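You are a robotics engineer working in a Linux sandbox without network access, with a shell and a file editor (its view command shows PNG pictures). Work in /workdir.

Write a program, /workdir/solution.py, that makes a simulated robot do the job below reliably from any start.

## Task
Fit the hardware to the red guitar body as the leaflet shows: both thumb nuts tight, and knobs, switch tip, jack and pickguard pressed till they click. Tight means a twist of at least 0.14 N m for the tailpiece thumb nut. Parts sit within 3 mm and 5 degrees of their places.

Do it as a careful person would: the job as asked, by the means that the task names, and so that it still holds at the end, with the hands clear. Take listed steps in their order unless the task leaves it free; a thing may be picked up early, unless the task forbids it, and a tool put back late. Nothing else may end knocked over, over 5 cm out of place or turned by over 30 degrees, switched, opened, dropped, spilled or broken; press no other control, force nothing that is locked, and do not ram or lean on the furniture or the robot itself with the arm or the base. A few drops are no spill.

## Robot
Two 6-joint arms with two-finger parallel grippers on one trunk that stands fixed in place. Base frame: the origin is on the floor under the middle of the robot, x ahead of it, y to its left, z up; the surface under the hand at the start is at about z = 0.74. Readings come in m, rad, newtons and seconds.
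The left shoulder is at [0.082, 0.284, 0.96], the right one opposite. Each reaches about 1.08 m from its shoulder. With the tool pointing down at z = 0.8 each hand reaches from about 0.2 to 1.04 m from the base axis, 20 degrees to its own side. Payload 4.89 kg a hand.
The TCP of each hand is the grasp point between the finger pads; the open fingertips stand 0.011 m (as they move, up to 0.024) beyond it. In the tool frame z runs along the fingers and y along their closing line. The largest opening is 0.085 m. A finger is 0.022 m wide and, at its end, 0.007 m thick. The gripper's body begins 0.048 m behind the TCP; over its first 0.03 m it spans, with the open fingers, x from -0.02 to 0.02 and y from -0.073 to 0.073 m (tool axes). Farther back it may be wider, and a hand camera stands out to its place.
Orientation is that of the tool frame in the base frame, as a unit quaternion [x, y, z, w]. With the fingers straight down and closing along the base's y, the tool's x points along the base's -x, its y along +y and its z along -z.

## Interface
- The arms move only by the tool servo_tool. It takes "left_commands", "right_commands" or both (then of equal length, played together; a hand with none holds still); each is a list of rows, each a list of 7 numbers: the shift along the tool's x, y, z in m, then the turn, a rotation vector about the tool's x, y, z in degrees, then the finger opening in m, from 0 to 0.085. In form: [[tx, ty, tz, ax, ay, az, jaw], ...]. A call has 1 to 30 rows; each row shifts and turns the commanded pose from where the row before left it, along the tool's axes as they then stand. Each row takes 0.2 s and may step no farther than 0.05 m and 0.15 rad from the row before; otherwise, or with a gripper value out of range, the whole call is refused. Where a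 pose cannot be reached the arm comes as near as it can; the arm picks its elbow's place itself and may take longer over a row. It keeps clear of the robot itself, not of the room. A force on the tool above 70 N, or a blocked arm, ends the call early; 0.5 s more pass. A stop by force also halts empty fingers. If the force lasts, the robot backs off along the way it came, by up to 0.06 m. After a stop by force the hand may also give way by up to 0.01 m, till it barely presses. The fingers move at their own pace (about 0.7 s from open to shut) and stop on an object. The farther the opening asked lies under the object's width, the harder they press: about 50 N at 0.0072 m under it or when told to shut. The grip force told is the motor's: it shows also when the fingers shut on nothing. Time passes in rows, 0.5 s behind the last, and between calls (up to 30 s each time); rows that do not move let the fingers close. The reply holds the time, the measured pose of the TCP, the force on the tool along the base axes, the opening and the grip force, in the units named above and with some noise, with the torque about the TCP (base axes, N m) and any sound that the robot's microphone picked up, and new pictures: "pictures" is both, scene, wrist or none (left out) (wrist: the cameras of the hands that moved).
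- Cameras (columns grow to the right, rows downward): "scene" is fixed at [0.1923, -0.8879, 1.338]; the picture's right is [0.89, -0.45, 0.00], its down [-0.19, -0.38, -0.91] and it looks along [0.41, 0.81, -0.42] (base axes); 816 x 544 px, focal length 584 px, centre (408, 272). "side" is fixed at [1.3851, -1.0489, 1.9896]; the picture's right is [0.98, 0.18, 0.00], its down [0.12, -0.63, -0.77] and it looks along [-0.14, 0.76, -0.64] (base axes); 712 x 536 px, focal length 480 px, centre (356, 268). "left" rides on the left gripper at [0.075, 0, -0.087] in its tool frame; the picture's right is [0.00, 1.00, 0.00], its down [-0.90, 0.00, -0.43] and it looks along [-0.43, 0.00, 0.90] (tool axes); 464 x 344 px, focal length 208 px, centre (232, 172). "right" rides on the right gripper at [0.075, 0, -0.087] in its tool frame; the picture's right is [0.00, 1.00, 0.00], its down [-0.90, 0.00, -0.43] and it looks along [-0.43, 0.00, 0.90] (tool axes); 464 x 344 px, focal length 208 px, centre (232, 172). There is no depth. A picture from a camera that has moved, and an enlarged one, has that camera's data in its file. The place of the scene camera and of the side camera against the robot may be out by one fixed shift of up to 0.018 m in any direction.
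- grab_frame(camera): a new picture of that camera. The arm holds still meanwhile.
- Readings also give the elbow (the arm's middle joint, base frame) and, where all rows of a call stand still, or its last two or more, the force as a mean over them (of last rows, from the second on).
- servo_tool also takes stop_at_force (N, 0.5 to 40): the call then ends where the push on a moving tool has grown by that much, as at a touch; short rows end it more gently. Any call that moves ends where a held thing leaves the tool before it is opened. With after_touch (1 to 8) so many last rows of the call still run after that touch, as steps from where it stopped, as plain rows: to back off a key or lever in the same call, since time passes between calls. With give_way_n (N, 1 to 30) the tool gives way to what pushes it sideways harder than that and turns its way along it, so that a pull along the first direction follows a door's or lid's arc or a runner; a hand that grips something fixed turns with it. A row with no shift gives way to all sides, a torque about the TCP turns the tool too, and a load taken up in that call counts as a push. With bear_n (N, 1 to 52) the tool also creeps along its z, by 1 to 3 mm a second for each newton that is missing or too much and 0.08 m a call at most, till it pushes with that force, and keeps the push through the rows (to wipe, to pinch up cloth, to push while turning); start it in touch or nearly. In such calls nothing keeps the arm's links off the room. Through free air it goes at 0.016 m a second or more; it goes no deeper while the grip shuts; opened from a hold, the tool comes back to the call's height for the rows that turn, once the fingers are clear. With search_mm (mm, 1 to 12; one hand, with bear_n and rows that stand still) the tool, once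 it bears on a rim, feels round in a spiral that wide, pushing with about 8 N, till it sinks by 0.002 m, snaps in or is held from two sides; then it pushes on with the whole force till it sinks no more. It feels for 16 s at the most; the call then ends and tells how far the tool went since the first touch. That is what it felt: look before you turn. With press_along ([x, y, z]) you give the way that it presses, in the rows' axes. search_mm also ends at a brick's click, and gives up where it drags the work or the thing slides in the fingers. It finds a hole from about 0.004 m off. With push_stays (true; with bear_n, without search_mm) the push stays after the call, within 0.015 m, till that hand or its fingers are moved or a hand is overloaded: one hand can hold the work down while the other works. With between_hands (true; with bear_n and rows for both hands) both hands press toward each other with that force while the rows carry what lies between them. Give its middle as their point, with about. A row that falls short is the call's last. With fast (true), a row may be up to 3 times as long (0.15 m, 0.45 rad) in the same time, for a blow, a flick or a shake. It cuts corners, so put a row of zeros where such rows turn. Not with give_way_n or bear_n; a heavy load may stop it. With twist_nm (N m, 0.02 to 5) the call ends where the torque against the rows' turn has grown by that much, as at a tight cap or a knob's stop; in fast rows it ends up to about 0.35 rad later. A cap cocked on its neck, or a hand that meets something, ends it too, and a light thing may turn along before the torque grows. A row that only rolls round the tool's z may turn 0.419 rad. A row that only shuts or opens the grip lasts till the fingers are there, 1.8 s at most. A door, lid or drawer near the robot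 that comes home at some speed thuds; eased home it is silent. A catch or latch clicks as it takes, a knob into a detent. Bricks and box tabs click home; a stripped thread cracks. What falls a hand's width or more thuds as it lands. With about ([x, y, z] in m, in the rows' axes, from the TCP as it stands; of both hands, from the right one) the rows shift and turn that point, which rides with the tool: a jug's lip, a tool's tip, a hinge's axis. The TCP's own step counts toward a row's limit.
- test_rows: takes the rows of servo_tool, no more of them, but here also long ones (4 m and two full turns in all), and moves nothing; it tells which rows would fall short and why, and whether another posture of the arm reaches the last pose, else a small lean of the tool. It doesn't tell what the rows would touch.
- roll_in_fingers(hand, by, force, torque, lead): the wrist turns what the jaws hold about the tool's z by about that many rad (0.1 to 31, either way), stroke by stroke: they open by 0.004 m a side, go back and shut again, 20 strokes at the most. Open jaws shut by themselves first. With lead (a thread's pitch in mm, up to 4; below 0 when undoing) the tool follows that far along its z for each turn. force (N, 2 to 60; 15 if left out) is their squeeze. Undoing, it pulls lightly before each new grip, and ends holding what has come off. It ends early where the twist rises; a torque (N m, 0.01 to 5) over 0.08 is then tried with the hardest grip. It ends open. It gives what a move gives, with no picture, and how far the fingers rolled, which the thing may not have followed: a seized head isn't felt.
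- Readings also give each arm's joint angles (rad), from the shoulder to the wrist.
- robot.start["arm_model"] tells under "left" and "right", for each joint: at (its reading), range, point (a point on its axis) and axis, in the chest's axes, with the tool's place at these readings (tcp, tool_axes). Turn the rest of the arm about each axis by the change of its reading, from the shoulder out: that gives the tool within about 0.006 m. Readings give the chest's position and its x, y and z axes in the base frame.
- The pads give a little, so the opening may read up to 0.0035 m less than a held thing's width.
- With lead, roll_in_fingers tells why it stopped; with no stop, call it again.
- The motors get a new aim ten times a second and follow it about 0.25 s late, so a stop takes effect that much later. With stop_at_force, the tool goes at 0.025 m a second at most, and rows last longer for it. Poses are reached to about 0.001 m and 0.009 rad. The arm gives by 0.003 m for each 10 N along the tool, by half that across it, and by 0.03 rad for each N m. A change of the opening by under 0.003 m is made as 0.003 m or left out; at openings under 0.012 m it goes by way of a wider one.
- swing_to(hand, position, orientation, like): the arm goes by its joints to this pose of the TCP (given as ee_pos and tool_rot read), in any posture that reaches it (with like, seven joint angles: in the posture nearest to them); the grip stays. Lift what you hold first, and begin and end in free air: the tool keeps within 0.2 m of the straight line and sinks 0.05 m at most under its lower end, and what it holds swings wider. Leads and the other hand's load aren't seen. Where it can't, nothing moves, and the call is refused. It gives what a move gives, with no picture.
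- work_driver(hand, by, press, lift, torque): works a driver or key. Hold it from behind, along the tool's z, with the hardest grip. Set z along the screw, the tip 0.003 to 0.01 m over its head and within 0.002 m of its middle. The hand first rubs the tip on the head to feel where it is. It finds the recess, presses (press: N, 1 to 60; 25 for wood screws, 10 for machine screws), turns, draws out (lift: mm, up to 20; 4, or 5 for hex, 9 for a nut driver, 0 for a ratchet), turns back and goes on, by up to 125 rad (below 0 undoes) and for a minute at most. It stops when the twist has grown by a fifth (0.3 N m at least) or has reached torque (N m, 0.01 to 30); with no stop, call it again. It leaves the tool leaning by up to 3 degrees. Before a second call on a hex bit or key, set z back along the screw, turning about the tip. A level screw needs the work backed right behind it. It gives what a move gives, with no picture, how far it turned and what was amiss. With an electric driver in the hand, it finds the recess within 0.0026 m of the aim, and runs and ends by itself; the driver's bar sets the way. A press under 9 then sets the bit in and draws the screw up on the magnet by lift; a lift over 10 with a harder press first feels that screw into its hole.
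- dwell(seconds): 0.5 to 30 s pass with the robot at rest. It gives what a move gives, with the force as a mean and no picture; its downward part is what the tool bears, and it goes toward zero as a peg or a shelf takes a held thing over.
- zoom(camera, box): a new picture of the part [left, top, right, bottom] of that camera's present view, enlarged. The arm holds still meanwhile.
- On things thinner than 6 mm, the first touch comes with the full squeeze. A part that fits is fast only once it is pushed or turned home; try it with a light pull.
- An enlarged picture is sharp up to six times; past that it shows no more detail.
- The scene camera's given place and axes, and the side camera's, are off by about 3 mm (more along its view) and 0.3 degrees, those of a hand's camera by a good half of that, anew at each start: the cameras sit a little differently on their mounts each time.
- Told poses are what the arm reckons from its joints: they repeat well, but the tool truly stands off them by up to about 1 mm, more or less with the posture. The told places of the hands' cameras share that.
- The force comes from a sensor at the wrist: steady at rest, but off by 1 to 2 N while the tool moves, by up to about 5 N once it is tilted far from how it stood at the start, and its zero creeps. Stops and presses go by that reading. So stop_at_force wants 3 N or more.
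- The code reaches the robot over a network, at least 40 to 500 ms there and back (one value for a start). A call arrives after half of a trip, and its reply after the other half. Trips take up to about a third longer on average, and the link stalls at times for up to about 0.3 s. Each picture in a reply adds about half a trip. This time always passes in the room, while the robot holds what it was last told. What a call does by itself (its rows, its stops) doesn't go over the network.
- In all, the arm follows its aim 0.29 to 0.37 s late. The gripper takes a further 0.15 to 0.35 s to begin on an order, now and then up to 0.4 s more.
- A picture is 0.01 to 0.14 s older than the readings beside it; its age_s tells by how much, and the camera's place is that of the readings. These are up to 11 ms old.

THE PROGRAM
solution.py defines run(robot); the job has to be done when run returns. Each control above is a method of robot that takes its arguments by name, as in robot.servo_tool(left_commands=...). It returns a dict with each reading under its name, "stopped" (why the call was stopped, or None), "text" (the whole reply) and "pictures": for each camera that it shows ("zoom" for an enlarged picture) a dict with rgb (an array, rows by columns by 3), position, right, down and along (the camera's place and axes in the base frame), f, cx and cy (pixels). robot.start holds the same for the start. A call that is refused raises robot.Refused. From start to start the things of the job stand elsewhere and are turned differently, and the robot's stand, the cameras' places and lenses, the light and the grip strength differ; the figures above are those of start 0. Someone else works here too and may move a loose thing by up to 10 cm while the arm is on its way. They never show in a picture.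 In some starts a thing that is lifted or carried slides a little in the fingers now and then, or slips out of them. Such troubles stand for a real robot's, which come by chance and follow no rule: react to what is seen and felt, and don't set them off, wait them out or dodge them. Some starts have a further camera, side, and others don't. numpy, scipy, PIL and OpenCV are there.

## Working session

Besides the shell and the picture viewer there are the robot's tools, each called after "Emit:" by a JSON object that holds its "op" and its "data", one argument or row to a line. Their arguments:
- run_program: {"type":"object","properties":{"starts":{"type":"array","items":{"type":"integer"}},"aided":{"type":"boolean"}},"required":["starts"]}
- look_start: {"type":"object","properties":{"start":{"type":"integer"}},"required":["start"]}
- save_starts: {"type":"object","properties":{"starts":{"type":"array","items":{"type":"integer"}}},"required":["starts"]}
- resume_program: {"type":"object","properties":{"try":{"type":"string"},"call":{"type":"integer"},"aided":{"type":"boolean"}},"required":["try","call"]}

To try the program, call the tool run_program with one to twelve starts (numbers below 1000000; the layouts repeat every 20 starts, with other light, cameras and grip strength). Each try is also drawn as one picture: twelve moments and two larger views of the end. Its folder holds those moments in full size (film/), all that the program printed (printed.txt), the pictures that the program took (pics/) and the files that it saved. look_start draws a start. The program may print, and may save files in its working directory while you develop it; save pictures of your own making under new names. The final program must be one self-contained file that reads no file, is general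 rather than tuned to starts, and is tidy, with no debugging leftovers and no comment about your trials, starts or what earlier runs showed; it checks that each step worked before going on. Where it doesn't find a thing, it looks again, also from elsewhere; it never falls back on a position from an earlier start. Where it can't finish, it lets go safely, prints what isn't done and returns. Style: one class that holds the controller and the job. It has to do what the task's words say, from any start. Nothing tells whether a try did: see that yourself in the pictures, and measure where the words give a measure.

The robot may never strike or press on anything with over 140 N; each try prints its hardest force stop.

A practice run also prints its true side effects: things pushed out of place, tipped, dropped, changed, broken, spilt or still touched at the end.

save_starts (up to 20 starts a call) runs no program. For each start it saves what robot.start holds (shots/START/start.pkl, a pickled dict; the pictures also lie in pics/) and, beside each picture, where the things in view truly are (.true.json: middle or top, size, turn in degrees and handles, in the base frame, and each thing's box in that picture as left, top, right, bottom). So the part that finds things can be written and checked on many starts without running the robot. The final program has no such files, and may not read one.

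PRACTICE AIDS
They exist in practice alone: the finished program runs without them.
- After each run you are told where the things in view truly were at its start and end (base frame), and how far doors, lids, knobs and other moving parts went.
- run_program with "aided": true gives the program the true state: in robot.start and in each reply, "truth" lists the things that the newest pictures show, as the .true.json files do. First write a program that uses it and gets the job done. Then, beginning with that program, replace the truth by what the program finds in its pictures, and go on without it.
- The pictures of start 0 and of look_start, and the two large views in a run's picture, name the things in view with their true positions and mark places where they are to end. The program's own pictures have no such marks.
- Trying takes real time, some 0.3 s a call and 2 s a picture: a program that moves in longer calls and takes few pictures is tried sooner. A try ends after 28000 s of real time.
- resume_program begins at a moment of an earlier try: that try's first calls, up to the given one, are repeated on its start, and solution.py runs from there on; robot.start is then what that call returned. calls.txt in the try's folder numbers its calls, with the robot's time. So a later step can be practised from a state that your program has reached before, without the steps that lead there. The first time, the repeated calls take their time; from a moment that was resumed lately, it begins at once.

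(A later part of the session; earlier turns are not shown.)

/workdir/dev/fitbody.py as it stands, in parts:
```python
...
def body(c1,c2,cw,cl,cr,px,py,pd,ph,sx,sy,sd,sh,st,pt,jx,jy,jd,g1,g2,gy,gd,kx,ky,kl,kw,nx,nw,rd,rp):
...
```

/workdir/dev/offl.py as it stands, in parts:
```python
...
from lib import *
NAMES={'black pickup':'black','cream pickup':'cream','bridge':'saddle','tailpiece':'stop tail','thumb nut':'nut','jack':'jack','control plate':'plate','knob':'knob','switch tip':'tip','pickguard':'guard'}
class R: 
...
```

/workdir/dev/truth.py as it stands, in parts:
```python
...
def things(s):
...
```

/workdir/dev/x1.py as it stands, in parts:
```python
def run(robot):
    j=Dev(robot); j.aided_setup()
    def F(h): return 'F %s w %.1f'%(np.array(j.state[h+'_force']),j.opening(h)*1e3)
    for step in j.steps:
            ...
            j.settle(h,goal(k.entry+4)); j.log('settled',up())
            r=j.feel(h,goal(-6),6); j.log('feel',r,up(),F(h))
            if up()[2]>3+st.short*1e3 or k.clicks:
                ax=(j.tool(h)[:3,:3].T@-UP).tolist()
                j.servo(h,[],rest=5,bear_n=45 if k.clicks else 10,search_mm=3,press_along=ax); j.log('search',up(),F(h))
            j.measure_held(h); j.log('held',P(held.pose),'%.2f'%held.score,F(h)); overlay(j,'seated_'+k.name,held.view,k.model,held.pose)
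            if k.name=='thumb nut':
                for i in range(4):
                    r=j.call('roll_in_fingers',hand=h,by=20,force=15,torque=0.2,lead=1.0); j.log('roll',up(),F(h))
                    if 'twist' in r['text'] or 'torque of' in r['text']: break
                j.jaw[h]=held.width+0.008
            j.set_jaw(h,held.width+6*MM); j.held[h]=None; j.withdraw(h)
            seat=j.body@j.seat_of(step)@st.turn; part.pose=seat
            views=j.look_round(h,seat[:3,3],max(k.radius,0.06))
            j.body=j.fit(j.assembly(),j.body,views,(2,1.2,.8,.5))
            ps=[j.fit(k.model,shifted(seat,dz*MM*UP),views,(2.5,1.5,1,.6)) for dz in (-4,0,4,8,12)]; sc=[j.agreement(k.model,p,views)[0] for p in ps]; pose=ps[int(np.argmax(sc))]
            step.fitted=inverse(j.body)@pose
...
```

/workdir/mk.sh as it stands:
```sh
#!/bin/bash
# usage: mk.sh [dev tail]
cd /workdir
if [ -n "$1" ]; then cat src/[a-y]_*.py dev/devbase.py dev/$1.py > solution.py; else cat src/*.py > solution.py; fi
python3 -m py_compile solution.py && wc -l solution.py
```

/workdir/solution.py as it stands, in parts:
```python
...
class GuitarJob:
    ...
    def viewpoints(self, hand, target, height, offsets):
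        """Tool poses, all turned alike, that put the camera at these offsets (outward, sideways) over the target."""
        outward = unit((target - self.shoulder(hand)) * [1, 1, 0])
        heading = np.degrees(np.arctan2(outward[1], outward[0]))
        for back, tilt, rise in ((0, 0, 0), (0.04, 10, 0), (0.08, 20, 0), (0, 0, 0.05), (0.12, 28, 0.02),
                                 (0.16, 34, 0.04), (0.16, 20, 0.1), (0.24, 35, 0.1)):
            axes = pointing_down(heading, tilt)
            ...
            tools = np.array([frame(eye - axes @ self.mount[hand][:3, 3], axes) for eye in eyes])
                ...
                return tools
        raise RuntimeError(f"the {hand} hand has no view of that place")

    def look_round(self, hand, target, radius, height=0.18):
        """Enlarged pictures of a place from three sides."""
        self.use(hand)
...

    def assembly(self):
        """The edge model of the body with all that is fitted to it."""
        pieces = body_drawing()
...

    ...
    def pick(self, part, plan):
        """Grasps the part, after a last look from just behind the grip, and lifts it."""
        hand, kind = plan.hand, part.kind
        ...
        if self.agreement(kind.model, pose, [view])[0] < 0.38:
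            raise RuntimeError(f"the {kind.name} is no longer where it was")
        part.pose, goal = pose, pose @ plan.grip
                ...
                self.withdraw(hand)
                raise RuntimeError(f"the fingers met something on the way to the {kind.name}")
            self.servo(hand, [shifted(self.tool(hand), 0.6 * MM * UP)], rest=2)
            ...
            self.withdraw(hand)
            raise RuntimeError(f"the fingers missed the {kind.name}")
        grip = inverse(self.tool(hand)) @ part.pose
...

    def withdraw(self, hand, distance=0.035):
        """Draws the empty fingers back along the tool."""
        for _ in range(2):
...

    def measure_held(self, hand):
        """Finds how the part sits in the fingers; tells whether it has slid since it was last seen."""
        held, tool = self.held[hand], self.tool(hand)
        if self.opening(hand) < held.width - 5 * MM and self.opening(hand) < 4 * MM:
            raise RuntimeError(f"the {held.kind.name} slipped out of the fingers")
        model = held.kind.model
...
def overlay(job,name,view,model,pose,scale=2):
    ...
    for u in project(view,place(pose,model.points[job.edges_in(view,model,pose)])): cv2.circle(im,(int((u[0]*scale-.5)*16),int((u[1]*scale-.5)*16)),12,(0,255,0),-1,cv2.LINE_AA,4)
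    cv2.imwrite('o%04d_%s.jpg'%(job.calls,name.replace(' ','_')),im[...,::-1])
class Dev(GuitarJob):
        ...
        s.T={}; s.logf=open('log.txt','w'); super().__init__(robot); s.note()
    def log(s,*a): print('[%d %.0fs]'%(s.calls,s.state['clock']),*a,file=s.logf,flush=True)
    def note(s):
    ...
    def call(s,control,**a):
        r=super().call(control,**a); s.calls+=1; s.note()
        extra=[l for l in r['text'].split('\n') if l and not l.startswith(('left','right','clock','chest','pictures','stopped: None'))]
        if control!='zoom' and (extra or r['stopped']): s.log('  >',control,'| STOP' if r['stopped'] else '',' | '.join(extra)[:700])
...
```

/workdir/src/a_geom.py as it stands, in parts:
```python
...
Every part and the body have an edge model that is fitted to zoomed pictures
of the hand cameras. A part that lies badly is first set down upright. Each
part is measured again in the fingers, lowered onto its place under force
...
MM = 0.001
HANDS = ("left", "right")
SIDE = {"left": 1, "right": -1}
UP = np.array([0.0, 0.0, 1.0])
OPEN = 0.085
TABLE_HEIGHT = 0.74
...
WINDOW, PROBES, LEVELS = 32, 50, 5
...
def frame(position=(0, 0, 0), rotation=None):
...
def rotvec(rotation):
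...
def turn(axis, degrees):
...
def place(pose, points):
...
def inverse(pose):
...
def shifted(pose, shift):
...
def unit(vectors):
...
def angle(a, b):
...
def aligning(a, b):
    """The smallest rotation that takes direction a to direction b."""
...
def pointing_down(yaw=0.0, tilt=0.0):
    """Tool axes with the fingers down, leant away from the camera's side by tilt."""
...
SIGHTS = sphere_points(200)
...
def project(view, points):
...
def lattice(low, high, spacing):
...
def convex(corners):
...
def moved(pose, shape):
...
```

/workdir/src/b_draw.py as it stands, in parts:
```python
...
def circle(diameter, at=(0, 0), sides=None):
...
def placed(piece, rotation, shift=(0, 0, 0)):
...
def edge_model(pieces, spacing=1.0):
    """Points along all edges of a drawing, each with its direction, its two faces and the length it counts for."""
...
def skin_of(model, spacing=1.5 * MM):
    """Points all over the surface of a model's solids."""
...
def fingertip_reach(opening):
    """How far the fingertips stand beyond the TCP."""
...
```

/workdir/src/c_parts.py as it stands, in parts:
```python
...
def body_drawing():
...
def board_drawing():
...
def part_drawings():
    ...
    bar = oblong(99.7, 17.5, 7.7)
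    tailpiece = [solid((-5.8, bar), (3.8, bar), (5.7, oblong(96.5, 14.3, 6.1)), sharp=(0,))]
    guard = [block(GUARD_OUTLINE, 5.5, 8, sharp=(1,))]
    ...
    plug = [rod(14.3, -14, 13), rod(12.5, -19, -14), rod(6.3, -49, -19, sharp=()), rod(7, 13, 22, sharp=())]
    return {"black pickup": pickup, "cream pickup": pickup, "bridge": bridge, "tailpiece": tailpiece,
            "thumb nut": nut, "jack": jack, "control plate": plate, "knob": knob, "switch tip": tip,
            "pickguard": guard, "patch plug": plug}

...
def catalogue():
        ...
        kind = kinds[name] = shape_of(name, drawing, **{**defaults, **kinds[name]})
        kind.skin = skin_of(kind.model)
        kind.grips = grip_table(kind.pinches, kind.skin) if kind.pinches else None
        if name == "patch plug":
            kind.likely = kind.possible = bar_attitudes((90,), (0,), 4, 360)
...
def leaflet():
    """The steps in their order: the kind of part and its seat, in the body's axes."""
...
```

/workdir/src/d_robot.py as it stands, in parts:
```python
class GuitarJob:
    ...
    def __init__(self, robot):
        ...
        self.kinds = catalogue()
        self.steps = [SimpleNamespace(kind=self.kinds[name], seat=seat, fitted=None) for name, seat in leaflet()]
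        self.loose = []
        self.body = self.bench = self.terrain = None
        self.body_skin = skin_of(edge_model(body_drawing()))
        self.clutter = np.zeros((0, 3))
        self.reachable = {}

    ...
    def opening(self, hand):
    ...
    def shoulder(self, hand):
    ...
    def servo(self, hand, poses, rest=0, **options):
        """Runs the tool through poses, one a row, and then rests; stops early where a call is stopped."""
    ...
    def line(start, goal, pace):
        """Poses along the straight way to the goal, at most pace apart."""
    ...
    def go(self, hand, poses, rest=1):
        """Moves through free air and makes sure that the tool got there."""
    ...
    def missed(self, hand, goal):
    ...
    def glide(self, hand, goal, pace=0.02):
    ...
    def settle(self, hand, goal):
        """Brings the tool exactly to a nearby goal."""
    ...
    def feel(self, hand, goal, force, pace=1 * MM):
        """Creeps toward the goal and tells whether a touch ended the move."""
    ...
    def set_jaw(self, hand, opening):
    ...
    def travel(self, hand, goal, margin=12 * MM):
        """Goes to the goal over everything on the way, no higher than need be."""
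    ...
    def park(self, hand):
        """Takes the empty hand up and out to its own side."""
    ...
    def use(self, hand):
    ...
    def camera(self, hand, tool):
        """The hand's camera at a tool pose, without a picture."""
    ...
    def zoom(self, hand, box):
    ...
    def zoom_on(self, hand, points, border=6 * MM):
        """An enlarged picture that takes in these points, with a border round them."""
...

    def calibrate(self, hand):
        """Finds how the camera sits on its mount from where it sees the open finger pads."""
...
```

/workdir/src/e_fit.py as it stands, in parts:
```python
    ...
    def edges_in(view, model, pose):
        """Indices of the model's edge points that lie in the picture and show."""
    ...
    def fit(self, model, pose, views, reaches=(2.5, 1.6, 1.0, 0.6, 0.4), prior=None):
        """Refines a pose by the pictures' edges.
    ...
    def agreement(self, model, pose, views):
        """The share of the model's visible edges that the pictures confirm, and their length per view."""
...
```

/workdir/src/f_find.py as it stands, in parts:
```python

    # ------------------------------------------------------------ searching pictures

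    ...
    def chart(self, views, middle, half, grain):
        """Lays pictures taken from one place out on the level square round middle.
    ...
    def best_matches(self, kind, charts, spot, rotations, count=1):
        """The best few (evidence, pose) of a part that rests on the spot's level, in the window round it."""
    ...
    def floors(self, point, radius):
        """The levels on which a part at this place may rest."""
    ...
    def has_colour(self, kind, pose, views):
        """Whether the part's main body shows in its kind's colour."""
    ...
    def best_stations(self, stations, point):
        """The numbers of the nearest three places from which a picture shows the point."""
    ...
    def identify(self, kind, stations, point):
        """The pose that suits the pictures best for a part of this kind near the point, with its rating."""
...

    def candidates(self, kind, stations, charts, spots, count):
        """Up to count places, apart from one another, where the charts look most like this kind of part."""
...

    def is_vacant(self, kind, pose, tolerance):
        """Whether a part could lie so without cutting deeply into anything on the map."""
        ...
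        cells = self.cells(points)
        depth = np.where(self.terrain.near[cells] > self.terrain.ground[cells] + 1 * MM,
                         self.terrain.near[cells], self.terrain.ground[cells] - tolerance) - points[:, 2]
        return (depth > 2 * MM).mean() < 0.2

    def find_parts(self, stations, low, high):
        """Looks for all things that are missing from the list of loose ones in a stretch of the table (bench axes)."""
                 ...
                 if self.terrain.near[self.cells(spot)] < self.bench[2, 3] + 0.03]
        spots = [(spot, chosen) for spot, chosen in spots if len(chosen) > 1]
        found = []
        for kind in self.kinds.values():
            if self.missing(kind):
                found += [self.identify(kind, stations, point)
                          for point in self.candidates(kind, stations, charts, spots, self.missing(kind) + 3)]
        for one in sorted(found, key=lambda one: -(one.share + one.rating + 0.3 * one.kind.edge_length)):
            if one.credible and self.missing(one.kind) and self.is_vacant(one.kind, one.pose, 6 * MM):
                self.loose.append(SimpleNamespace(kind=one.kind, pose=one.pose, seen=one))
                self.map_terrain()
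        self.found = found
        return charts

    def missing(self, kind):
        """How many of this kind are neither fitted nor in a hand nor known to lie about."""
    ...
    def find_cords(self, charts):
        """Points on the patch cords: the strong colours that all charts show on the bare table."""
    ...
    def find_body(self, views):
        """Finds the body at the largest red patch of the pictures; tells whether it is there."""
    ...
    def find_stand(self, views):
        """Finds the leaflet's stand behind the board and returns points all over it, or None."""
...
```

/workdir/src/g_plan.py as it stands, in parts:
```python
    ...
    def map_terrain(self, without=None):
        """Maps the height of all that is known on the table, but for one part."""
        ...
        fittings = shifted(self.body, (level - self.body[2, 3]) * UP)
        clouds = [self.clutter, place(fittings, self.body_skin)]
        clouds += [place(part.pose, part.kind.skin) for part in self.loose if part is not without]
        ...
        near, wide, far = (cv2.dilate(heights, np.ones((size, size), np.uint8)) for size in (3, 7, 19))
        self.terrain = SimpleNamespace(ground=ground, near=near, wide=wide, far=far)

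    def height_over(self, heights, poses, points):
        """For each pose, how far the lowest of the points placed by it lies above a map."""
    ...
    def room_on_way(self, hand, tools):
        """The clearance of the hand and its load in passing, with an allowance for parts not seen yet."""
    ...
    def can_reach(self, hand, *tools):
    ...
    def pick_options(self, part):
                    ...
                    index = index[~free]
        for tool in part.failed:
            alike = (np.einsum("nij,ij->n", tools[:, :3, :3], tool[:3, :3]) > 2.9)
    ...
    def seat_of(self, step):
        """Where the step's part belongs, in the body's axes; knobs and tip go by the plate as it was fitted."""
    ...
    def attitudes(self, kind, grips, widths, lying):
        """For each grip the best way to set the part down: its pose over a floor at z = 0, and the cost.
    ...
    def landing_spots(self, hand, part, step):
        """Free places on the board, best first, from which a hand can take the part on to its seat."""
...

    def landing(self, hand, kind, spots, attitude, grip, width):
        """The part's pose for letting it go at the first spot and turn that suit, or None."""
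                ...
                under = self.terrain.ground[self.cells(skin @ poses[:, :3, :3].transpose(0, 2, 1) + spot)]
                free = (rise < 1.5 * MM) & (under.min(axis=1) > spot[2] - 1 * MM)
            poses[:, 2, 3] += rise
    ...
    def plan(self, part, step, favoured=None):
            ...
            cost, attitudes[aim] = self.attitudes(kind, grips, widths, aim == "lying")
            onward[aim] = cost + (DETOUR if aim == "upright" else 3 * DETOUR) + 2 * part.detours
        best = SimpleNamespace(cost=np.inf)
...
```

```bash
cd /workdir && python3 - <<'E'
p='/workdir/src/f_find.py'; s=open(p).read()
s=s.replace('''        spots = [(spot, chosen) for spot, chosen in spots if len(chosen) > 1]
        found = []
        for kind in self.kinds.values():
            if self.missing(kind):
                found += [self.identify(kind, stations, point)
                          for point in self.candidates(kind, stations, charts, spots, self.missing(kind) + 3)]
        for one in sorted(found, key=lambda one: -(one.share + one.rating + 0.3 * one.kind.edge_length)):
            if one.credible and self.missing(one.kind) and self.is_vacant(one.kind, one.pose, 6 * MM):
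                self.loose.append(SimpleNamespace(kind=one.kind, pose=one.pose, seen=one))
                self.map_terrain()
        self.found = found
        return charts
''','''        spots = [(spot, [charts[k] for k in chosen]) for spot, chosen in spots
                 if chosen and any(self.has_edges(charts[k], spot) for k in chosen)]
        matches = {kind.name: [match for spot, chosen in spots for level in self.floors(spot, 0.02)
                               for match in self.best_matches(kind, chosen, np.r_[spot[:2], level], kind.likely)]
                   for kind in self.kinds.values() if self.missing(kind)}
        found, tried = [], {name: [] for name in matches}
        for extra, least in ((2, 0.25), (4, lowest_rating)):
            for kind in filter(self.missing, self.kinds.values()):
                points = self.candidates(kind, stations, matches[kind.name], tried[kind.name])
                found += [self.identify(kind, stations, point)
                          for point in itertools.islice(points, self.missing(kind) + extra)]
            for one in sorted(found, key=lambda one: -(one.share + one.rating + 0.3 * one.kind.edge_length)):
                if (one.credible and one.rating > least and self.missing(one.kind)
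                        and self.is_vacant(one.kind, one.pose, 6 * MM)):
                    self.loose.append(SimpleNamespace(kind=one.kind, pose=one.pose, seen=one))
                    self.map_terrain()
        self.found = found
        return charts

    @staticmethod
    def has_edges(chart, spot):
        row, column = ((spot[:2] - chart.corner) / chart.grain).astype(int)
        return (chart.layers[:, row - 28:row + 28, column - 28:column + 28] >= LEVELS - 1).sum() > 20
''')
s=s.replace("def find_parts(self, stations, low, high):","def find_parts(self, stations, low, high, lowest_rating):")
i=s.index("    def candidates("); j=s.index("    def is_vacant(")
s=s[:i]+'''    def candidates(self, kind, stations, matches, tried):
        """Yields the vacant places not tried yet that look like this kind of part, the likeliest first."""
        mistaken = [point for other, point in self.mistaken if other is kind]
        for evidence, pose in sorted(matches, key=lambda match: -match[0]):
            point = pose[:3, 3]
            if (evidence > 0.4 and all(np.linalg.norm(point - other) > 0.016 for other in tried + mistaken)
                    and self.is_vacant(kind, pose, 10 * MM)
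                    and self.has_colour(kind, pose, sum((stations[k] for k in self.best_stations(stations, point)), []))):
                tried.append(point)
                yield point

'''+s[j:]
s=s.replace('''        depth = np.where(self.terrain.near[cells] > self.terrain.ground[cells] + 1 * MM,
                         self.terrain.near[cells], self.terrain.ground[cells] - tolerance) - points[:, 2]
        return (depth > 2 * MM).mean() < 0.2''','''        depth = np.maximum(self.terrain.things[cells] - 2 * MM, self.terrain.ground[cells] - tolerance) - points[:, 2]
        return (depth > 0).mean() < 0.2''')
open(p,'w').write(s)

p='/workdir/src/g_plan.py'; s=open(p).read()
s=s.replace('''        self.terrain = SimpleNamespace(ground=ground, near=near, wide=wide, far=far)''','''        things = cv2.dilate(np.where(heights > ground, heights, 0), np.ones((3, 3), np.uint8))
        self.terrain = SimpleNamespace(ground=ground, things=things, near=near, wide=wide, far=far)''')
s=s.replace("clouds = [self.clutter, place","clouds = [*self.clutter.values(), place")
s=s.replace("for tool in part.failed:","for tool in self.failed_grips:").replace("2 * part.detours","2 * step.detours")
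open(p,'w').write(s)

p='/workdir/src/d_robot.py'; s=open(p).read()
s=s.replace("seat=seat, fitted=None) for name, seat in leaflet()]","seat=seat, fitted=None, detours=0)\n                      for name, seat in leaflet()]")
s=s.replace("        self.loose = []\n","        self.loose, self.mistaken, self.failed_grips = [], [], []\n")
s=s.replace("        self.clutter = np.zeros((0, 3))\n","        self.clutter = {}\n        self.surveys = dict.fromkeys(HANDS, 0)\n")
open(p,'w').write(s)
E
cat > src/h_steps.py <<'E'

    # ------------------------------------------------------------ looking about

    def station(self, hand, eye, axes):
        """The tool's pose that puts its camera at the eye."""
        return frame(eye - axes @ self.mount[hand][:3, 3], axes)

    def whole_picture(self, hand):
        return self.zoom(hand, np.r_[0, 0, self.camera(hand, np.eye(4)).size])

    def take_bearings(self):
        """Calibrates both cameras and finds the body, the board and the leaflet's stand."""
        for attempt in range(4):
            views = []
            for hand in HANDS:
                eye = np.array([0.56 + 0.03 * attempt, (0.17 + 0.05 * attempt) * SIDE[hand], TABLE_HEIGHT + 0.43])
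                tool = self.station(hand, eye, pointing_down(-12 * SIDE[hand], 14))
                self.go(hand, self.line(self.tool(hand), tool, 0.04), rest=3)
                self.calibrated[hand] = self.calibrated[hand] or self.calibrate(hand)
                views.append(self.whole_picture(hand))
            if self.find_body(views):
                board = edge_model(board_drawing(), 4.0)
                self.bench = self.fit(board, self.body, views, (16, 10, 6, 3, 2, 1.2),
                                      (self.body, np.eye(3), (20, 20, 0.1, 0.01, 0.01, 5)))
                self.clutter["stand"] = self.find_stand(views)
                if self.clutter["stand"] is not None:
                    self.map_terrain()
                    return
        raise RuntimeError("the body and the leaflet were not found")

    def survey(self, hand, lowest_rating=0.08):
        """Searches that hand's half of the table anew, each time from slightly different places."""
        self.use(hand)
        self.jaw[hand] = OPEN
        self.surveys[hand] += 1
        shift = 0.03 * np.array([np.sin(2.4 * self.surveys[hand] - 2.4), np.sin(1.1 * self.surveys[hand] - 1.1)])
        side = np.sign(self.bench[1, 0]) * SIDE[hand]
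        width, height = self.camera(hand, np.eye(4)).size
        stations = []
        for out, ahead, tilt in ((0.19, -0.16, 0), (0.19, -0.04, 12), (0.33, -0.04, 12), (0.33, -0.16, 0)):
            eye = place(self.bench, (out * side + shift[0], ahead + shift[1] / 2, 0.32))
            self.travel(hand, self.station(hand, eye, pointing_down(0, tilt)), 0.03)
            stations.append([self.zoom(hand, np.array([u, v, u + 0.345, v + 0.345]) * [width, height, width, height])
                             for u, v in itertools.product((0, 0.3275, 0.655), (0, 0.26))])
        self.loose = [part for part in self.loose if place(inverse(self.bench), part.pose[:3, 3])[0] * side < 0]
        ends = sorted((-0.02 * side, 0.54 * side))
        charts = self.find_parts(stations, (ends[0], -0.22), (ends[1], 0.3), lowest_rating)
        self.clutter[hand] = self.find_cords(charts)

    def viewpoints(self, hand, target, height, offsets):
        """Tool poses, all turned alike, that put the camera at these offsets (outward, sideways) over the target."""
        outward = unit((target - self.shoulder(hand)) * [1, 1, 0])
        heading = np.degrees(np.arctan2(outward[1], outward[0]))
        for back, tilt, rise in ((0, 0, 0), (0.04, 10, 0), (0.08, 20, 0), (0, 0, 0.05), (0.12, 28, 0.02),
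                                 (0.16, 34, 0.04), (0.16, 20, 0.1), (0.24, 35, 0.1)):
            eyes = [target + turn("z", heading) @ (out - back, side, height + rise) for out, side in offsets]
            tools = np.array([self.station(hand, eye, pointing_down(heading, tilt)) for eye in eyes])
            if self.room(tools, OPEN, True).min() > 0.02 and self.can_reach(hand, *tools):
                return tools
        raise RuntimeError(f"the {hand} hand has no view of that place")

    def look_round(self, hand, target, radius, height=0.18):
        """Enlarged pictures of a place from three sides."""
        self.use(hand)
        self.jaw[hand] = OPEN
        self.map_terrain()
        views = []
        for tool in self.viewpoints(hand, target, height, ((0.0, 0.075), (-0.085, 0), (0.0, -0.075))):
            self.travel(hand, tool)
            views.append(self.zoom_on(hand, target + radius * SIGHTS))
        return views

    def nearest_hand(self, point):
        return min(HANDS, key=lambda hand: np.linalg.norm(point - self.shoulder(hand)))

    def forget(self, part):
        self.loose = [other for other in self.loose if other is not part]

    def inspect(self, part):
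        """Measures a loose part from close by and returns the hand that looked."""
        point = part.pose[:3, 3]
        hand = self.nearest_hand(point)
        views = self.look_round(hand, point, part.kind.radius + 0.008)
        seen = self.seen = self.identify(part.kind, [[view] for view in views], point)
        if not (seen.credible and seen.rating > 0.08):
            self.forget(part)
            self.lost_at = point
            if part.unconfirmed:
                self.mistaken.append((part.kind, point))
            raise RuntimeError(f"the {part.kind.name} is not where it was expected")
        part.pose, part.unconfirmed = self.fit(part.kind.model, seen.pose, views, (1, 0.6, 0.4)), False
        return hand

    def choose_part(self, step):
        """A loose part for this step, the one that lies best; searches the table if none is known."""
        first = self.nearest_hand(self.lost_at)
        for hand in (first, HANDS[1 - HANDS.index(first)]) * 2 + (None,):
            parts = [part for part in self.loose if part.kind is step.kind]
            if parts:
                self.map_terrain()
                return min(parts, key=self.awkwardness)
            if hand:
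                self.survey(hand)
        raise LookupError(f"no {step.kind.name} was found")

    def awkwardness(self, part):
        """Prefers the part that stands upright, near the robot and clear of others."""
        point = part.pose[:3, 3]
        upright = max((part.pose[:3, :3] @ same)[2, 2] for same in part.kind.turns)
        gaps = [np.linalg.norm(other.pose[:3, 3] - point) - other.kind.radius for other in self.loose if other is not part]
        failures = sum(np.linalg.norm(tool[:3, 3] - point) < 0.05 for tool in self.failed_grips)
        return point[0] - upright + 10 * max(0.04 - min(gaps, default=1), 0) + 0.3 * failures

    def assembly(self, without=None):
        """The edge model of the body with all that is fitted to it."""
        pieces = body_drawing()
        for step in self.steps:
            if step.fitted is not None and step is not without:
                pieces += [placed(piece, step.fitted[:3, :3], step.fitted[:3, 3] / MM) for piece in step.kind.drawing]
        return edge_model(pieces, 2.0)

    def refit_body(self, views, without=None):
        """Measures the body anew in these pictures; tells whether it is there."""
        model = self.assembly(without)
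        level = frame(self.body[:3, 3], aligning(self.body[:3, 2], UP) @ self.body[:3, :3])
        pose = self.fit(model, self.body, views, (3, 2, 1.2, 0.8, 0.5), (level, np.eye(3), (3, 3, 1, 0.04, 0.04, 1)))
        self.body_share = self.agreement(model, pose, views)[0]
        if self.body_share > 0.35:
            self.body = pose
        return self.body_share > 0.35

    def locate_body(self, hand, near):
        """Measures the body round a place on it, from where the hand now holds a part."""
        held, views = self.held[hand], []
        for side in (-1, 1):
            middle = near + self.tool(hand)[:3, :3] @ (0.02, 0.045 * side, 0)
            views.append(self.zoom_on(hand, middle + lattice((-0.05, -0.05, 0), (0.05, 0.05, 0), 1.0)))
            views[-1].blockers += [moved(views[-1].tool @ held.pose, shape) for shape in held.kind.model.solids.values()]
        self.body_views = views
        if not self.refit_body(views):
            self.body_doubted = True
            raise RuntimeError("the body is not where it was expected")

    def look_for_body(self, hand):
        """Finds the body again from above."""
        self.use(hand)
        views = []
        for tool in self.viewpoints(hand, self.body[:3, 3], 0.32, ((-0.1, 0.08), (-0.1, -0.08))):
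            self.travel(hand, tool, 0.03)
            views.append(self.whole_picture(hand))
        self.body_doubted = not self.find_body(views)

    # ------------------------------------------------------------ taking and setting down

    def pick(self, part, plan):
        """Grasps the part, after a last look from just behind the grip, and lifts it."""
        hand, kind = plan.hand, part.kind
        self.use(hand)
        self.map_terrain()
        self.jaw[hand] = min(plan.spread + 0.012, OPEN)
        goal = part.pose @ plan.grip
        self.travel(hand, shifted(goal, -0.04 * goal[:3, 2]), 6 * MM)
        self.servo(hand, [], rest=2)
        view = self.last_view = self.zoom_on(hand, place(part.pose, kind.corners), 10 * MM)
        sight = aligning(UP, unit(part.pose[:3, 3] - view.pose[:3, 3]))
        pose = self.fit(kind.model, part.pose, [view], prior=(part.pose, sight, (3, 3, 0.4, 1.5, 1.5, 4)))
        self.last_share = self.agreement(kind.model, pose, [view])[0]
        if self.last_share < 0.36:
            self.failed_grips.append(goal)
            raise RuntimeError(f"the {kind.name} is no longer where it was")
        part.pose, goal = pose, pose @ plan.grip
        self.jaw[hand] = plan.spread
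        self.settle(hand, shifted(goal, -0.022 * goal[:3, 2]))
        if self.feel(hand, goal, 5, 1.5 * MM):
            if self.missed(hand, goal) > 3 * MM:
                self.failed_grips.append(goal)
                self.withdraw(hand)
                raise RuntimeError(f"the fingers met something on the way to the {kind.name}")
            self.servo(hand, [shifted(self.tool(hand), 0.6 * MM * UP)], rest=2)
        else:
            self.settle(hand, goal)
        self.set_jaw(hand, 0.0)
        if not -4.5 * MM < self.opening(hand) - plan.width < 5 * MM:
            self.failed_grips.append(goal)
            self.set_jaw(hand, plan.spread)
            self.withdraw(hand)
            raise RuntimeError(f"the fingers missed the {kind.name}")
        grip = inverse(self.tool(hand)) @ part.pose
        grip[1, 3] = inverse(plan.grip)[1, 3]
        self.held[hand] = SimpleNamespace(kind=kind, pose=grip, width=plan.width, aim=plan.aim, share=0.0, tries=0)
        self.forget(part)
        self.map_terrain()
        self.glide(hand, shifted(self.tool(hand), 0.035 * UP), 6 * MM)
        self.measure_held(hand)

    def withdraw(self, hand, distance=0.035):
        """Draws the empty fingers back along the tool."""
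        goal = shifted(self.tool(hand), -distance * self.tool(hand)[:3, 2])
        for _ in range(2):
            if not self.servo(hand, self.line(self.tool(hand), goal, 7 * MM))["stopped"]:
                break

    def let_go(self, hand):
        """Opens the fingers just enough and draws them back."""
        self.set_jaw(hand, max(self.held[hand].width, self.opening(hand)) + 6 * MM)
        self.held[hand] = None
        self.withdraw(hand)

    def is_empty(self, hand):
        return self.opening(hand) < 3 * MM

    def measure_held(self, hand):
        """Finds how the part sits in the fingers; tells whether it has slid since it was last seen."""
        held, tool = self.held[hand], self.tool(hand)
        if self.is_empty(hand):
            raise RuntimeError(f"the {held.kind.name} slipped out of the fingers")
        model = held.kind.model
        view = self.zoom_on(hand, place(tool @ held.pose, held.kind.corners), 9 * MM)
        back = inverse(view.tool)
        view.pose, view.blockers = back @ view.pose, [moved(back, shape) for shape in view.blockers]

        def fitted(seed, spreads):
            pose = self.fit(model, seed, [view], (1.6, 1, 0.6, 0.4, 0.3), (seed, np.eye(3), spreads))
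            return self.agreement(model, pose, [view])[0], pose

        share, pose = fitted(held.pose, (0.8, 0.4, 0.5, 1, 1.5, 1))
        if share < max(held.share - 0.07, 0.65):
            pads = frame((0, 0, fingertip_reach(held.width) - 4 * MM))
            seeds = [pads @ frame((x * MM, 0, z * MM), turn("y", lean)) @ inverse(pads) @ held.pose
                     for x, z, lean in itertools.product((0, 3, -3, 6, -6), (0, 4), (0, 8, -8, 18, -18))]
            slid = max((fitted(seed, (2, 0.5, 1.5, 2, 6, 2)) for seed in seeds), key=lambda one: one[0])
            if slid[0] > share + 0.06:
                share, pose = slid
        change = np.linalg.norm(place(pose, held.kind.corners) - place(held.pose, held.kind.corners), axis=1).max()
        held.pose, held.share, held.view = pose, share, view
        return change > 1.2 * MM

    def set_down(self, hand, step):
        """Sets the held part on the board, as nearly upright as the grip allows."""
        held = self.held[hand]
        self.map_terrain()
        step.detours += 1
        for _ in range(3):
            pose = self.landing_for(hand, step)
            above = shifted(pose, 0.012 * UP) @ inverse(held.pose)
            self.travel(hand, above, 6 * MM)
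            self.settle(hand, above)
            if not self.measure_held(hand):
                break
        goal = pose @ inverse(held.pose)
        gap = self.height_over(self.terrain.ground, pose[None], held.kind.skin)[0]
        if self.feel(hand, shifted(goal, -2 * MM * UP) if gap < 0.8 * MM else goal, 4):
            self.servo(hand, [shifted(self.tool(hand), 0.3 * MM * UP)], rest=1)
        part = SimpleNamespace(kind=held.kind, pose=self.tool(hand) @ held.pose, unconfirmed=False)
        self.let_go(hand)
        self.loose.append(part)
        return part

    def landing_for(self, hand, step):
        """The pose in which to let the held part go."""
        held = self.held[hand]
        grip = inverse(held.pose)
        now = self.tool(hand) @ held.pose
        spots = self.landing_spots(hand, SimpleNamespace(kind=held.kind, pose=now), step)
        for lying in (True, False) if held.aim == "lying" else (False, True):
            cost, attitude = self.attitudes(held.kind, grip[None], [held.width], lying)
            pose = self.landing(hand, held.kind, spots, attitude[0], grip, held.width) if np.isfinite(cost[0]) else None
            if pose is not None:
                return pose
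        attitude = frame(rotation=self.bench[:3, :3].T @ now[:3, :3])
        attitude[2, 3] = -place(attitude, held.kind.corners)[:, 2].min()
        pose = self.landing(hand, held.kind, spots, attitude, grip, held.width, 0.02)
        if pose is None:
            raise RuntimeError(f"no place found to set the {held.kind.name} down")
        return pose

    # ------------------------------------------------------------ seating the parts

    def heard_snap(self, reply):
        return any(line.startswith("heard") and ("snap" in line or "click" in line) for line in reply["text"].split("\n"))

    def line_up(self, hand, step):
        """Holds the part just over its seat; returns its seated pose, or None if this grip can't seat it."""
        held, kind = self.held[hand], step.kind
        self.map_terrain()
        for _ in range(4):
            seating = self.seating(hand, step, inverse(held.pose), held.width)
            if seating is None:
                return None
            seat = self.seat_of(step) @ seating.turn
            above = shifted(self.body @ seat, (kind.entry + 10) * MM * UP) @ inverse(held.pose)
            self.travel(hand, above, 6 * MM)
            self.settle(hand, above)
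            self.locate_body(hand, (self.body @ seat)[:3, 3])
            if not self.measure_held(hand):
                self.settle(hand, shifted(self.body @ seat, (kind.entry + 3) * MM * UP) @ inverse(held.pose))
                return self.body @ seat
        raise RuntimeError(f"the {kind.name} keeps sliding in the fingers")

    def insert(self, hand, step):
        """Lowers the held part onto its seat, feels it in and lets go; returns the seat, or None if it can't."""
        held, kind = self.held[hand], step.kind
        held.tries += 1
        seat = self.line_up(hand, step)
        if seat is None:
            return None
        goal = seat @ inverse(held.pose)
        self.note_insert(hand, 'over', goal)
        self.feel(hand, shifted(goal, -4 * MM * UP), 6)
        self.note_insert(hand, 'felt', goal)
        if self.is_empty(hand):
            raise RuntimeError(f"the {kind.name} slipped out of the fingers")
        down = (self.tool(hand)[:3, :3].T @ -UP).tolist()
        height = self.tool(hand)[2, 3] - goal[2, 3]
        step.clicked = False
        if kind.name == "thumb nut":
            self.screw_down(hand, step, goal)
        elif kind.clicks or height > 3 * MM:
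            reply = self.servo(hand, [], rest=5, bear_n=45 if kind.clicks else 10, search_mm=3, press_along=down)
            step.clicked = self.heard_snap(reply)
            self.note_insert(hand, 'searched', goal)
        self.let_go(hand)
        return seat

    def screw_down(self, hand, step, goal):
        for _ in range(5):
            reply = self.call("roll_in_fingers", hand=hand, by=12, force=15, torque=0.2, lead=1.0)
            self.note_insert(hand, 'rolled', goal)
            if 'twist' in reply['text']:
                break
        self.jaw[hand] = self.opening(hand)

    def press(self, hand, point):
        """Pushes down on a point with the shut fingers; tells whether a click was heard."""
        self.use(hand)
        self.map_terrain()
        self.jaw[hand] = 0.0
        outward = point - self.shoulder(hand)
        heading = np.degrees(np.arctan2(outward[1], outward[0]))
        axes = [pointing_down(heading + yaw, tilt) for tilt in (0, 10, 20) for yaw in (0, 30, -30, 60, -60, 90, -90)]
        tools = np.array([frame(point - fingertip_reach(0) * one[:, 2], one) for one in axes])
        for tool, room in zip(tools, self.room(tools, 0.0)):
            if room > min(-0.5 * MM, self.room(tools, 0.0).max() - 0.5 * MM) and self.can_reach(hand, tool):
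                self.travel(hand, shifted(tool, 0.02 * UP), 6 * MM)
                self.settle(hand, shifted(tool, 6 * MM * UP))
                self.feel(hand, shifted(tool, -4 * MM * UP), 5)
                self.note_insert(hand, 'touch', tool)
                reply = self.servo(hand, [], rest=10, bear_n=52, press_along=(tool[:3, :3].T @ -UP).tolist())
                self.note_insert(hand, 'pressed', tool)
                self.withdraw(hand)
                return self.heard_snap(reply)
        raise RuntimeError("no room to press there")

    def examine(self, hand, step, seat):
        """Looks at a seat and returns the pose of the part on it, in the body's axes, or None."""
        kind = step.kind
        views = self.look_round(hand, seat[:3, 3], max(kind.radius, 0.05))
        self.refit_body(views, without=step)
        others = list(self.assembly(without=step).solids.values()) + [self.slab]
        for view in views:
            view.blockers += [moved(self.body, shape) for shape in others]
        seeds = [shifted(seat, rise * MM * UP) for rise in np.arange(-2, kind.entry + 3, 3)]
        poses = [self.fit(kind.model, seed, views, (2.5, 1.5, 1, 0.6, 0.4), (seed, np.eye(3), (3, 3, 3, 3, 3, 3)))
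                 for seed in seeds]
        share, pose = max(((self.agreement(kind.model, pose, views)[0], pose) for pose in poses), key=lambda one: one[0])
        self.exam = share, pose, views
        return inverse(self.body) @ pose if share > 0.42 and self.has_colour(kind, pose, views) else None
E
python3 - <<'E'
p='/workdir/src/g_plan.py'; s=open(p).read()
s=s.replace("def landing(self, hand, kind, spots, attitude, grip, width):","def landing(self, hand, kind, spots, attitude, grip, width, drop=1.5 * MM):").replace("free = (rise < 1.5 * MM) &","free = (rise < drop) &")
open(p,'w').write(s)
p='/workdir/src/d_robot.py'; s=open(p).read()
s=s.replace("        self.clutter = {}\n","""        self.slab = convex(lattice((-0.2, -0.14, -0.04), (0.2, 0.14, -0.001), 1.0))
        self.clutter = {}
        self.calibrated = dict.fromkeys(HANDS, False)
        self.body_doubted, self.lost_at = False, np.zeros(3)
""")
open(p,'w').write(s)
p='/workdir/src/f_find.py'; s=open(p).read()
s=s.replace("pose=one.pose, seen=one))","pose=one.pose, seen=one, unconfirmed=True))")
open(p,'w').write(s)
E
cat > src/i_job.py <<'E'

    # ------------------------------------------------------------ the job

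    def offsets(self, step, pose):
        """How far a pose lies from the step's seat: sideways, upward and in degrees."""
        seat = self.seat_of(step)
        shift = pose[:3, 3] - seat[:3, 3]
        turned = [seat[:3, :3] @ same for same in step.kind.turns]
        if step.kind.round:
            lean = min(angle(pose[:3, 2], one[:, 2]) for one in turned)
        else:
            lean = min(np.degrees(np.linalg.norm(rotvec(one.T @ pose[:3, :3]))) for one in turned)
        return np.linalg.norm(shift[:2]), shift[2], lean

    def finish(self, hand, step, seat):
        """Checks a part that was let go on its seat, presses it home if need be, and tells whether it sits."""
        kind = step.kind
        for presses in range(3):
            pose = self.examine(hand, step, seat)
            if pose is None:
                self.lost_at = seat[:3, 3]
                return False
            aside, above, lean = self.offsets(step, pose)
            if aside < 2 * MM and above < 1.8 * MM and lean < 4.5 and (step.clicked or not kind.clicks or presses):
                step.fitted = pose
                return True
            if aside > 2.5 * MM or lean > 12 or not kind.clicks:
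                break
            for point in kind.press_points:
                step.clicked |= self.press(hand, place(self.body @ pose, point))
        self.loose.append(SimpleNamespace(kind=kind, pose=self.body @ pose, unconfirmed=False))
        return False

    def advance(self, step):
        """Takes the step's part one move on: into the fingers, onto the board or onto its seat."""
        hand = next((hand for hand in HANDS if self.held[hand]), None)
        if self.body_doubted:
            self.look_for_body(hand or HANDS[0])
        if hand is None:
            part = self.choose_part(step)
            plan = self.plan(part, step, self.inspect(part))
            self.pick(part, plan)
            hand = plan.hand
        held = self.held[hand]
        seat = self.insert(hand, step) if held.aim == "seat" and held.tries < 2 else None
        if seat is None:
            self.set_down(hand, step)
        elif not self.finish(hand, step, seat):
            raise RuntimeError(f"the {step.kind.name} does not sit right")

    def recover(self):
        """After trouble: notes a part that has left the fingers, and gets the hands into free air."""
        for hand in HANDS:
            if self.held[hand]:
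                self.set_jaw(hand, 0.0)
                if self.is_empty(hand):
                    self.held[hand], self.lost_at = None, self.tool(hand)[:3, 3]
            tool = self.tool(hand)
            if self.room_on_way(hand, tool[None])[0] < 0.015:
                self.servo(hand, self.line(tool, shifted(tool, 0.03 * UP), 6 * MM), rest=1)

    def carry_out(self, step):
        for _ in range(14):
            try:
                self.advance(step)
            except RuntimeError as trouble:
                self.report(trouble)
                self.recover()
            if step.fitted is not None:
                return
        raise LookupError(f"the {step.kind.name} could not be fitted")

    def report(self, trouble):
        print(f"Trying again: {trouble}.")

    def work(self):
        self.take_bearings()
        for hand in HANDS:
            self.survey(hand, 0.2)
        for step in self.steps:
            self.carry_out(step)
        for hand in HANDS:
            self.park(hand)
E
python3 - <<'E'
p='/workdir/src/c_parts.py'; s=open(p).read()
s=s.replace('''        kind.skin = skin_of(kind.model)
''','''        kind.skin = skin_of(kind.model)
        kind.press_points = [(x, 0, kind.corners[:, 2].max()) for x in ((0.03, -0.03) if name == "pickguard" else (0,))]
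''')
open(p,'w').write(s)
E
cat > dev/devbase.py <<'E'


# ======================= development only
import time as _time, pickle as _pickle, traceback as _tb
np.set_printoptions(precision=1, suppress=True, linewidth=200)
NAMES={'black pickup':'black','cream pickup':'cream','bridge':'saddle','tailpiece':'stop tail','thumb nut':'nut','jack':'jack','control plate':'plate','knob':'knob','switch tip':'tip','pickguard':'guard','patch plug':'plug'}
def P(T): return '%s %s'%((T[:3,3]*1e3).round(1),np.degrees(rotvec(T[:3,:3])).round(1))
def overlay(job,name,view,model,pose,scale=1.5):
    im=cv2.resize(view.rgb,None,fx=scale,fy=scale,interpolation=cv2.INTER_CUBIC)
    for u in project(view,place(pose,model.points[job.edges_in(view,model,pose)])): cv2.circle(im,(int((u[0]*scale-.5)*16),int((u[1]*scale-.5)*16)),10,(0,255,0),-1,cv2.LINE_AA,4)
    cv2.imwrite('o%04d_%s.jpg'%(job.calls,name.replace(' ','_')),im[...,::-1])
class Dev(GuitarJob):
    calls=0
    def __init__(s,robot):
        s.T={}; s.logf=open('log.txt','w'); super().__init__(robot)
    def log(s,*a): print('[%d %.0fs]'%(s.calls,s.state['clock']),*a,file=s.logf,flush=True)
    def F(s,h): return 'F %s w %.1f'%(np.array(s.state[h+'_force']),s.opening(h)*1e3)
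    def truth(s,kind,point):
        T=[t for t in s.state.get('truth',[]) if NAMES[kind.name] in t['name'] and 'size' in t]
        if not T: return ''
        t=min(T,key=lambda t:np.linalg.norm(t['centre']-point)); return '| truth d %s tilt %s'%((point-t['centre'])*1e3,t['tilt'])
    def call(s,control,**a):
        r=super().call(control,**a); s.calls+=1
        extra=[l for l in r['text'].split('\n') if l and not l.startswith(('left','right','clock','chest','pictures','stopped: None'))]
        txt=' | '.join(extra).replace('; the commanded pose is now the measured one','')
        if control!='zoom' and (extra or r['stopped']) and not (len(extra)==1 and 'changed by as much as was asked' in txt): s.log('  >',control,txt[:600])
        return r
    def report(s,t): s.log('TROUBLE',t); print('%d:'%s.calls,str(t)[:110])
    def note_insert(s,h,what,goal): s.log('   ',what,(s.tool(h)[:3,3]-goal[:3,3])*1e3,s.F(h))
    def calibrate(s,h):
        r=super().calibrate(h); s.log('calibrate',h,r,P(s.correction[h])); return r
    def take_bearings(s):
        super().take_bearings(); s.log('body',P(s.body),'%.2f'%s.body_share,'bench',P(inverse(s.body)@s.bench),'stand',P(s.stand),'%.2f'%s.stand_share)
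    def survey(s,h,*a):
        t=_time.process_time(); super().survey(h,*a)
        s.log('SURVEY',h,'%.0fs'%(_time.process_time()-t),'; '.join('%s %s t%.0f %.2f/%.2f'%(p.kind.name,(p.pose[:3,3]*1e3).round(),angle(p.pose[:3,2],UP),p.seen.share,p.seen.rating) for p in s.loose if p.kind.grips and hasattr(p,'seen') and any(p.seen is f for f in s.found)),'| plugs',sum(not p.kind.grips for p in s.loose),'| missing',[k.name for k in s.kinds.values() if k.grips and s.missing(k)])
        s.map_terrain(); cv2.imwrite('o%04d_map.png'%s.calls,(np.clip((s.terrain.near[300:950,250:1550]-0.738)/0.06,0,1)*255).astype(np.uint8))
    def inspect(s,part):
        s.seen=None
        try: return super().inspect(part)
        finally:
            if s.seen:
                p=s.seen.pose; s.log('inspect',part.kind.name,(p[:3,3]*1e3),'tilt %.1f share %.2f rating %.2f gap %.1f'%(angle(p[:3,2],UP),s.seen.share,s.seen.rating,s.seen.gap*1e3),s.truth(part.kind,p[:3,3])); overlay(s,'insp_'+part.kind.name,s.seen.views[len(s.seen.views)//2],part.kind.model,p)
    def plan(s,part,step,h=None):
        t=_time.process_time(); p=super().plan(part,step,h); T=part.pose@p.grip
        s.log('plan',p.aim,p.hand,'cost %.1f lean %.0f grip lean %.0f width %.1f spread %.1f'%(p.cost,angle(T[:3,2],-UP),angle(p.grip[:3,2],-UP),p.width*1e3,p.spread*1e3),'in hand',P(inverse(p.grip)),'t %.0f'%(_time.process_time()-t)); return p
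    def pick(s,part,plan):
        s.last_view=None
        try: super().pick(part,plan)
        except RuntimeError:
            if s.last_view: s.log('last look %.2f'%s.last_share,s.F(plan.hand)); overlay(s,'last_'+part.kind.name,s.last_view,part.kind.model,part.pose)
            raise
    def measure_held(s,h):
        old=s.held[h].pose; r=super().measure_held(h); held=s.held[h]; d=(held.pose[:3,3]-old[:3,3])*1e3
        s.log('  held %.2f'%held.share,'SLID' if r else '',d,np.degrees(rotvec(held.pose[:3,:3]@old[:3,:3].T)),'w %.1f'%(s.opening(h)*1e3),'last %.2f'%s.last_share); overlay(s,'held_'+held.kind.name,held.view,held.kind.model,held.pose); return r
    def locate_body(s,h,near):
        b=s.body
        try: super().locate_body(h,near)
        finally: s.log('  body %.2f'%s.body_share,P(inverse(b)@s.body))
    def set_down(s,h,step):
        p=super().set_down(h,step); s.log('set down',p.pose[:3,3]*1e3,'tilt %.0f'%angle(p.pose[:3,2],UP),'lean %.0f'%angle(s.tool(h)[:3,2],-UP)); return p
    def examine(s,h,step,seat):
        r=super().examine(h,step,seat); sh,pose,views=s.exam; a,u,l=s.offsets(step,inverse(s.body)@pose)
        s.log('EXAM',step.kind.name,'ok' if r is not None else 'NONE','share %.2f aside %.1f above %.1f lean %.1f'%(sh,a*1e3,u*1e3,l),'clicked' if step.clicked else '',s.truth(step.kind,pose[:3,3])); overlay(s,'exam_'+step.kind.name,views[1],step.kind.model,pose); return r
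E
cat > dev/x2.py <<'E'
def run(robot):
    j=Dev(robot)
    try: j.work()
    except Exception as e:
        j.log(_tb.format_exc()); print('END',repr(e)[:200])
    print('fitted',sum(s.fitted is not None for s in j.steps),'cpu %.0f'%_time.process_time())
E
./mk.sh x2
```

```text
1848 solution.py
```

Emit:
{"op": "run_program", "data": {
  "starts": [107],
  "aided": true
}}

```text
start 107: the program ran to its end; ended at 1395 s after 653 calls; force stops 0; side effects: none; picture: runs/010_start107/film.png
truly, at the start (base frame, m): cream bar pickup middle [0.808, 0.257, 0.761], turned 137.0 degrees; black bar pickup middle [0.939, 0.304, 0.752], turned -117.0 degrees; six-saddle bridge middle [0.608, 0.37, 0.755], turned 92.0 degrees; stop tailpiece middle [0.592, 0.298, 0.754], turned 31.0 degrees; control plate middle [0.855, -0.274, 0.764], turned 84.0 degrees; amber control knob middle [0.776, -0.271, 0.757], turned -112.0 degrees; amber control knob middle [0.76, -0.325, 0.757], turned -90.0 degrees; amber control knob middle [0.562, -0.31, 0.757], turned 83.0 degrees; tailpiece thumb nut middle [0.689, 0.304, 0.754], turned -36.0 degrees; tailpiece thumb nut middle [0.667, 0.229, 0.754], turned -153.0 degrees; switch tip middle [0.687, -0.249, 0.755], turned 145.0 degrees; output jack cup middle [0.721, -0.379, 0.762], turned 36.0 degrees; raised pickguard middle [0.613, -0.271, 0.758], turned -90.0 degrees; half-size guitar body middle [0.734, -0.005, 0.779], turned -90.0 degrees; guitar work board middle [0.715, -0.01, 0.752], turned -90.0 degrees
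truly, at the end (base frame, m): cream bar pickup middle [0.735, -0.085, 0.784], turned 90.0 degrees; black bar pickup middle [0.735, 0.005, 0.784], turned -90.0 degrees; six-saddle bridge middle [0.735, 0.045, 0.798], turned 90.0 degrees; stop tailpiece middle [0.735, 0.089, 0.795], turned 90.0 degrees; control plate middle [0.646, 0.069, 0.788], turned -90.0 degrees; amber control knob middle [0.646, 0.081, 0.799], turned -52.0 degrees; amber control knob middle [0.646, 0.114, 0.799], turned -45.0 degrees; amber control knob middle [0.646, 0.048, 0.799], turned 127.0 degrees; tailpiece thumb nut middle [0.694, 0.089, 0.806], turned -61.0 degrees; tailpiece thumb nut middle [0.776, 0.089, 0.806], turned -149.0 degrees; switch tip middle [0.646, 0.019, 0.803], turned 7.0 degrees; output jack cup middle [0.715, 0.143, 0.783], turned 75.0 degrees; raised pickguard middle [0.664, -0.074, 0.788], turned -90.0 degrees
fitted 13 cpu 124
```

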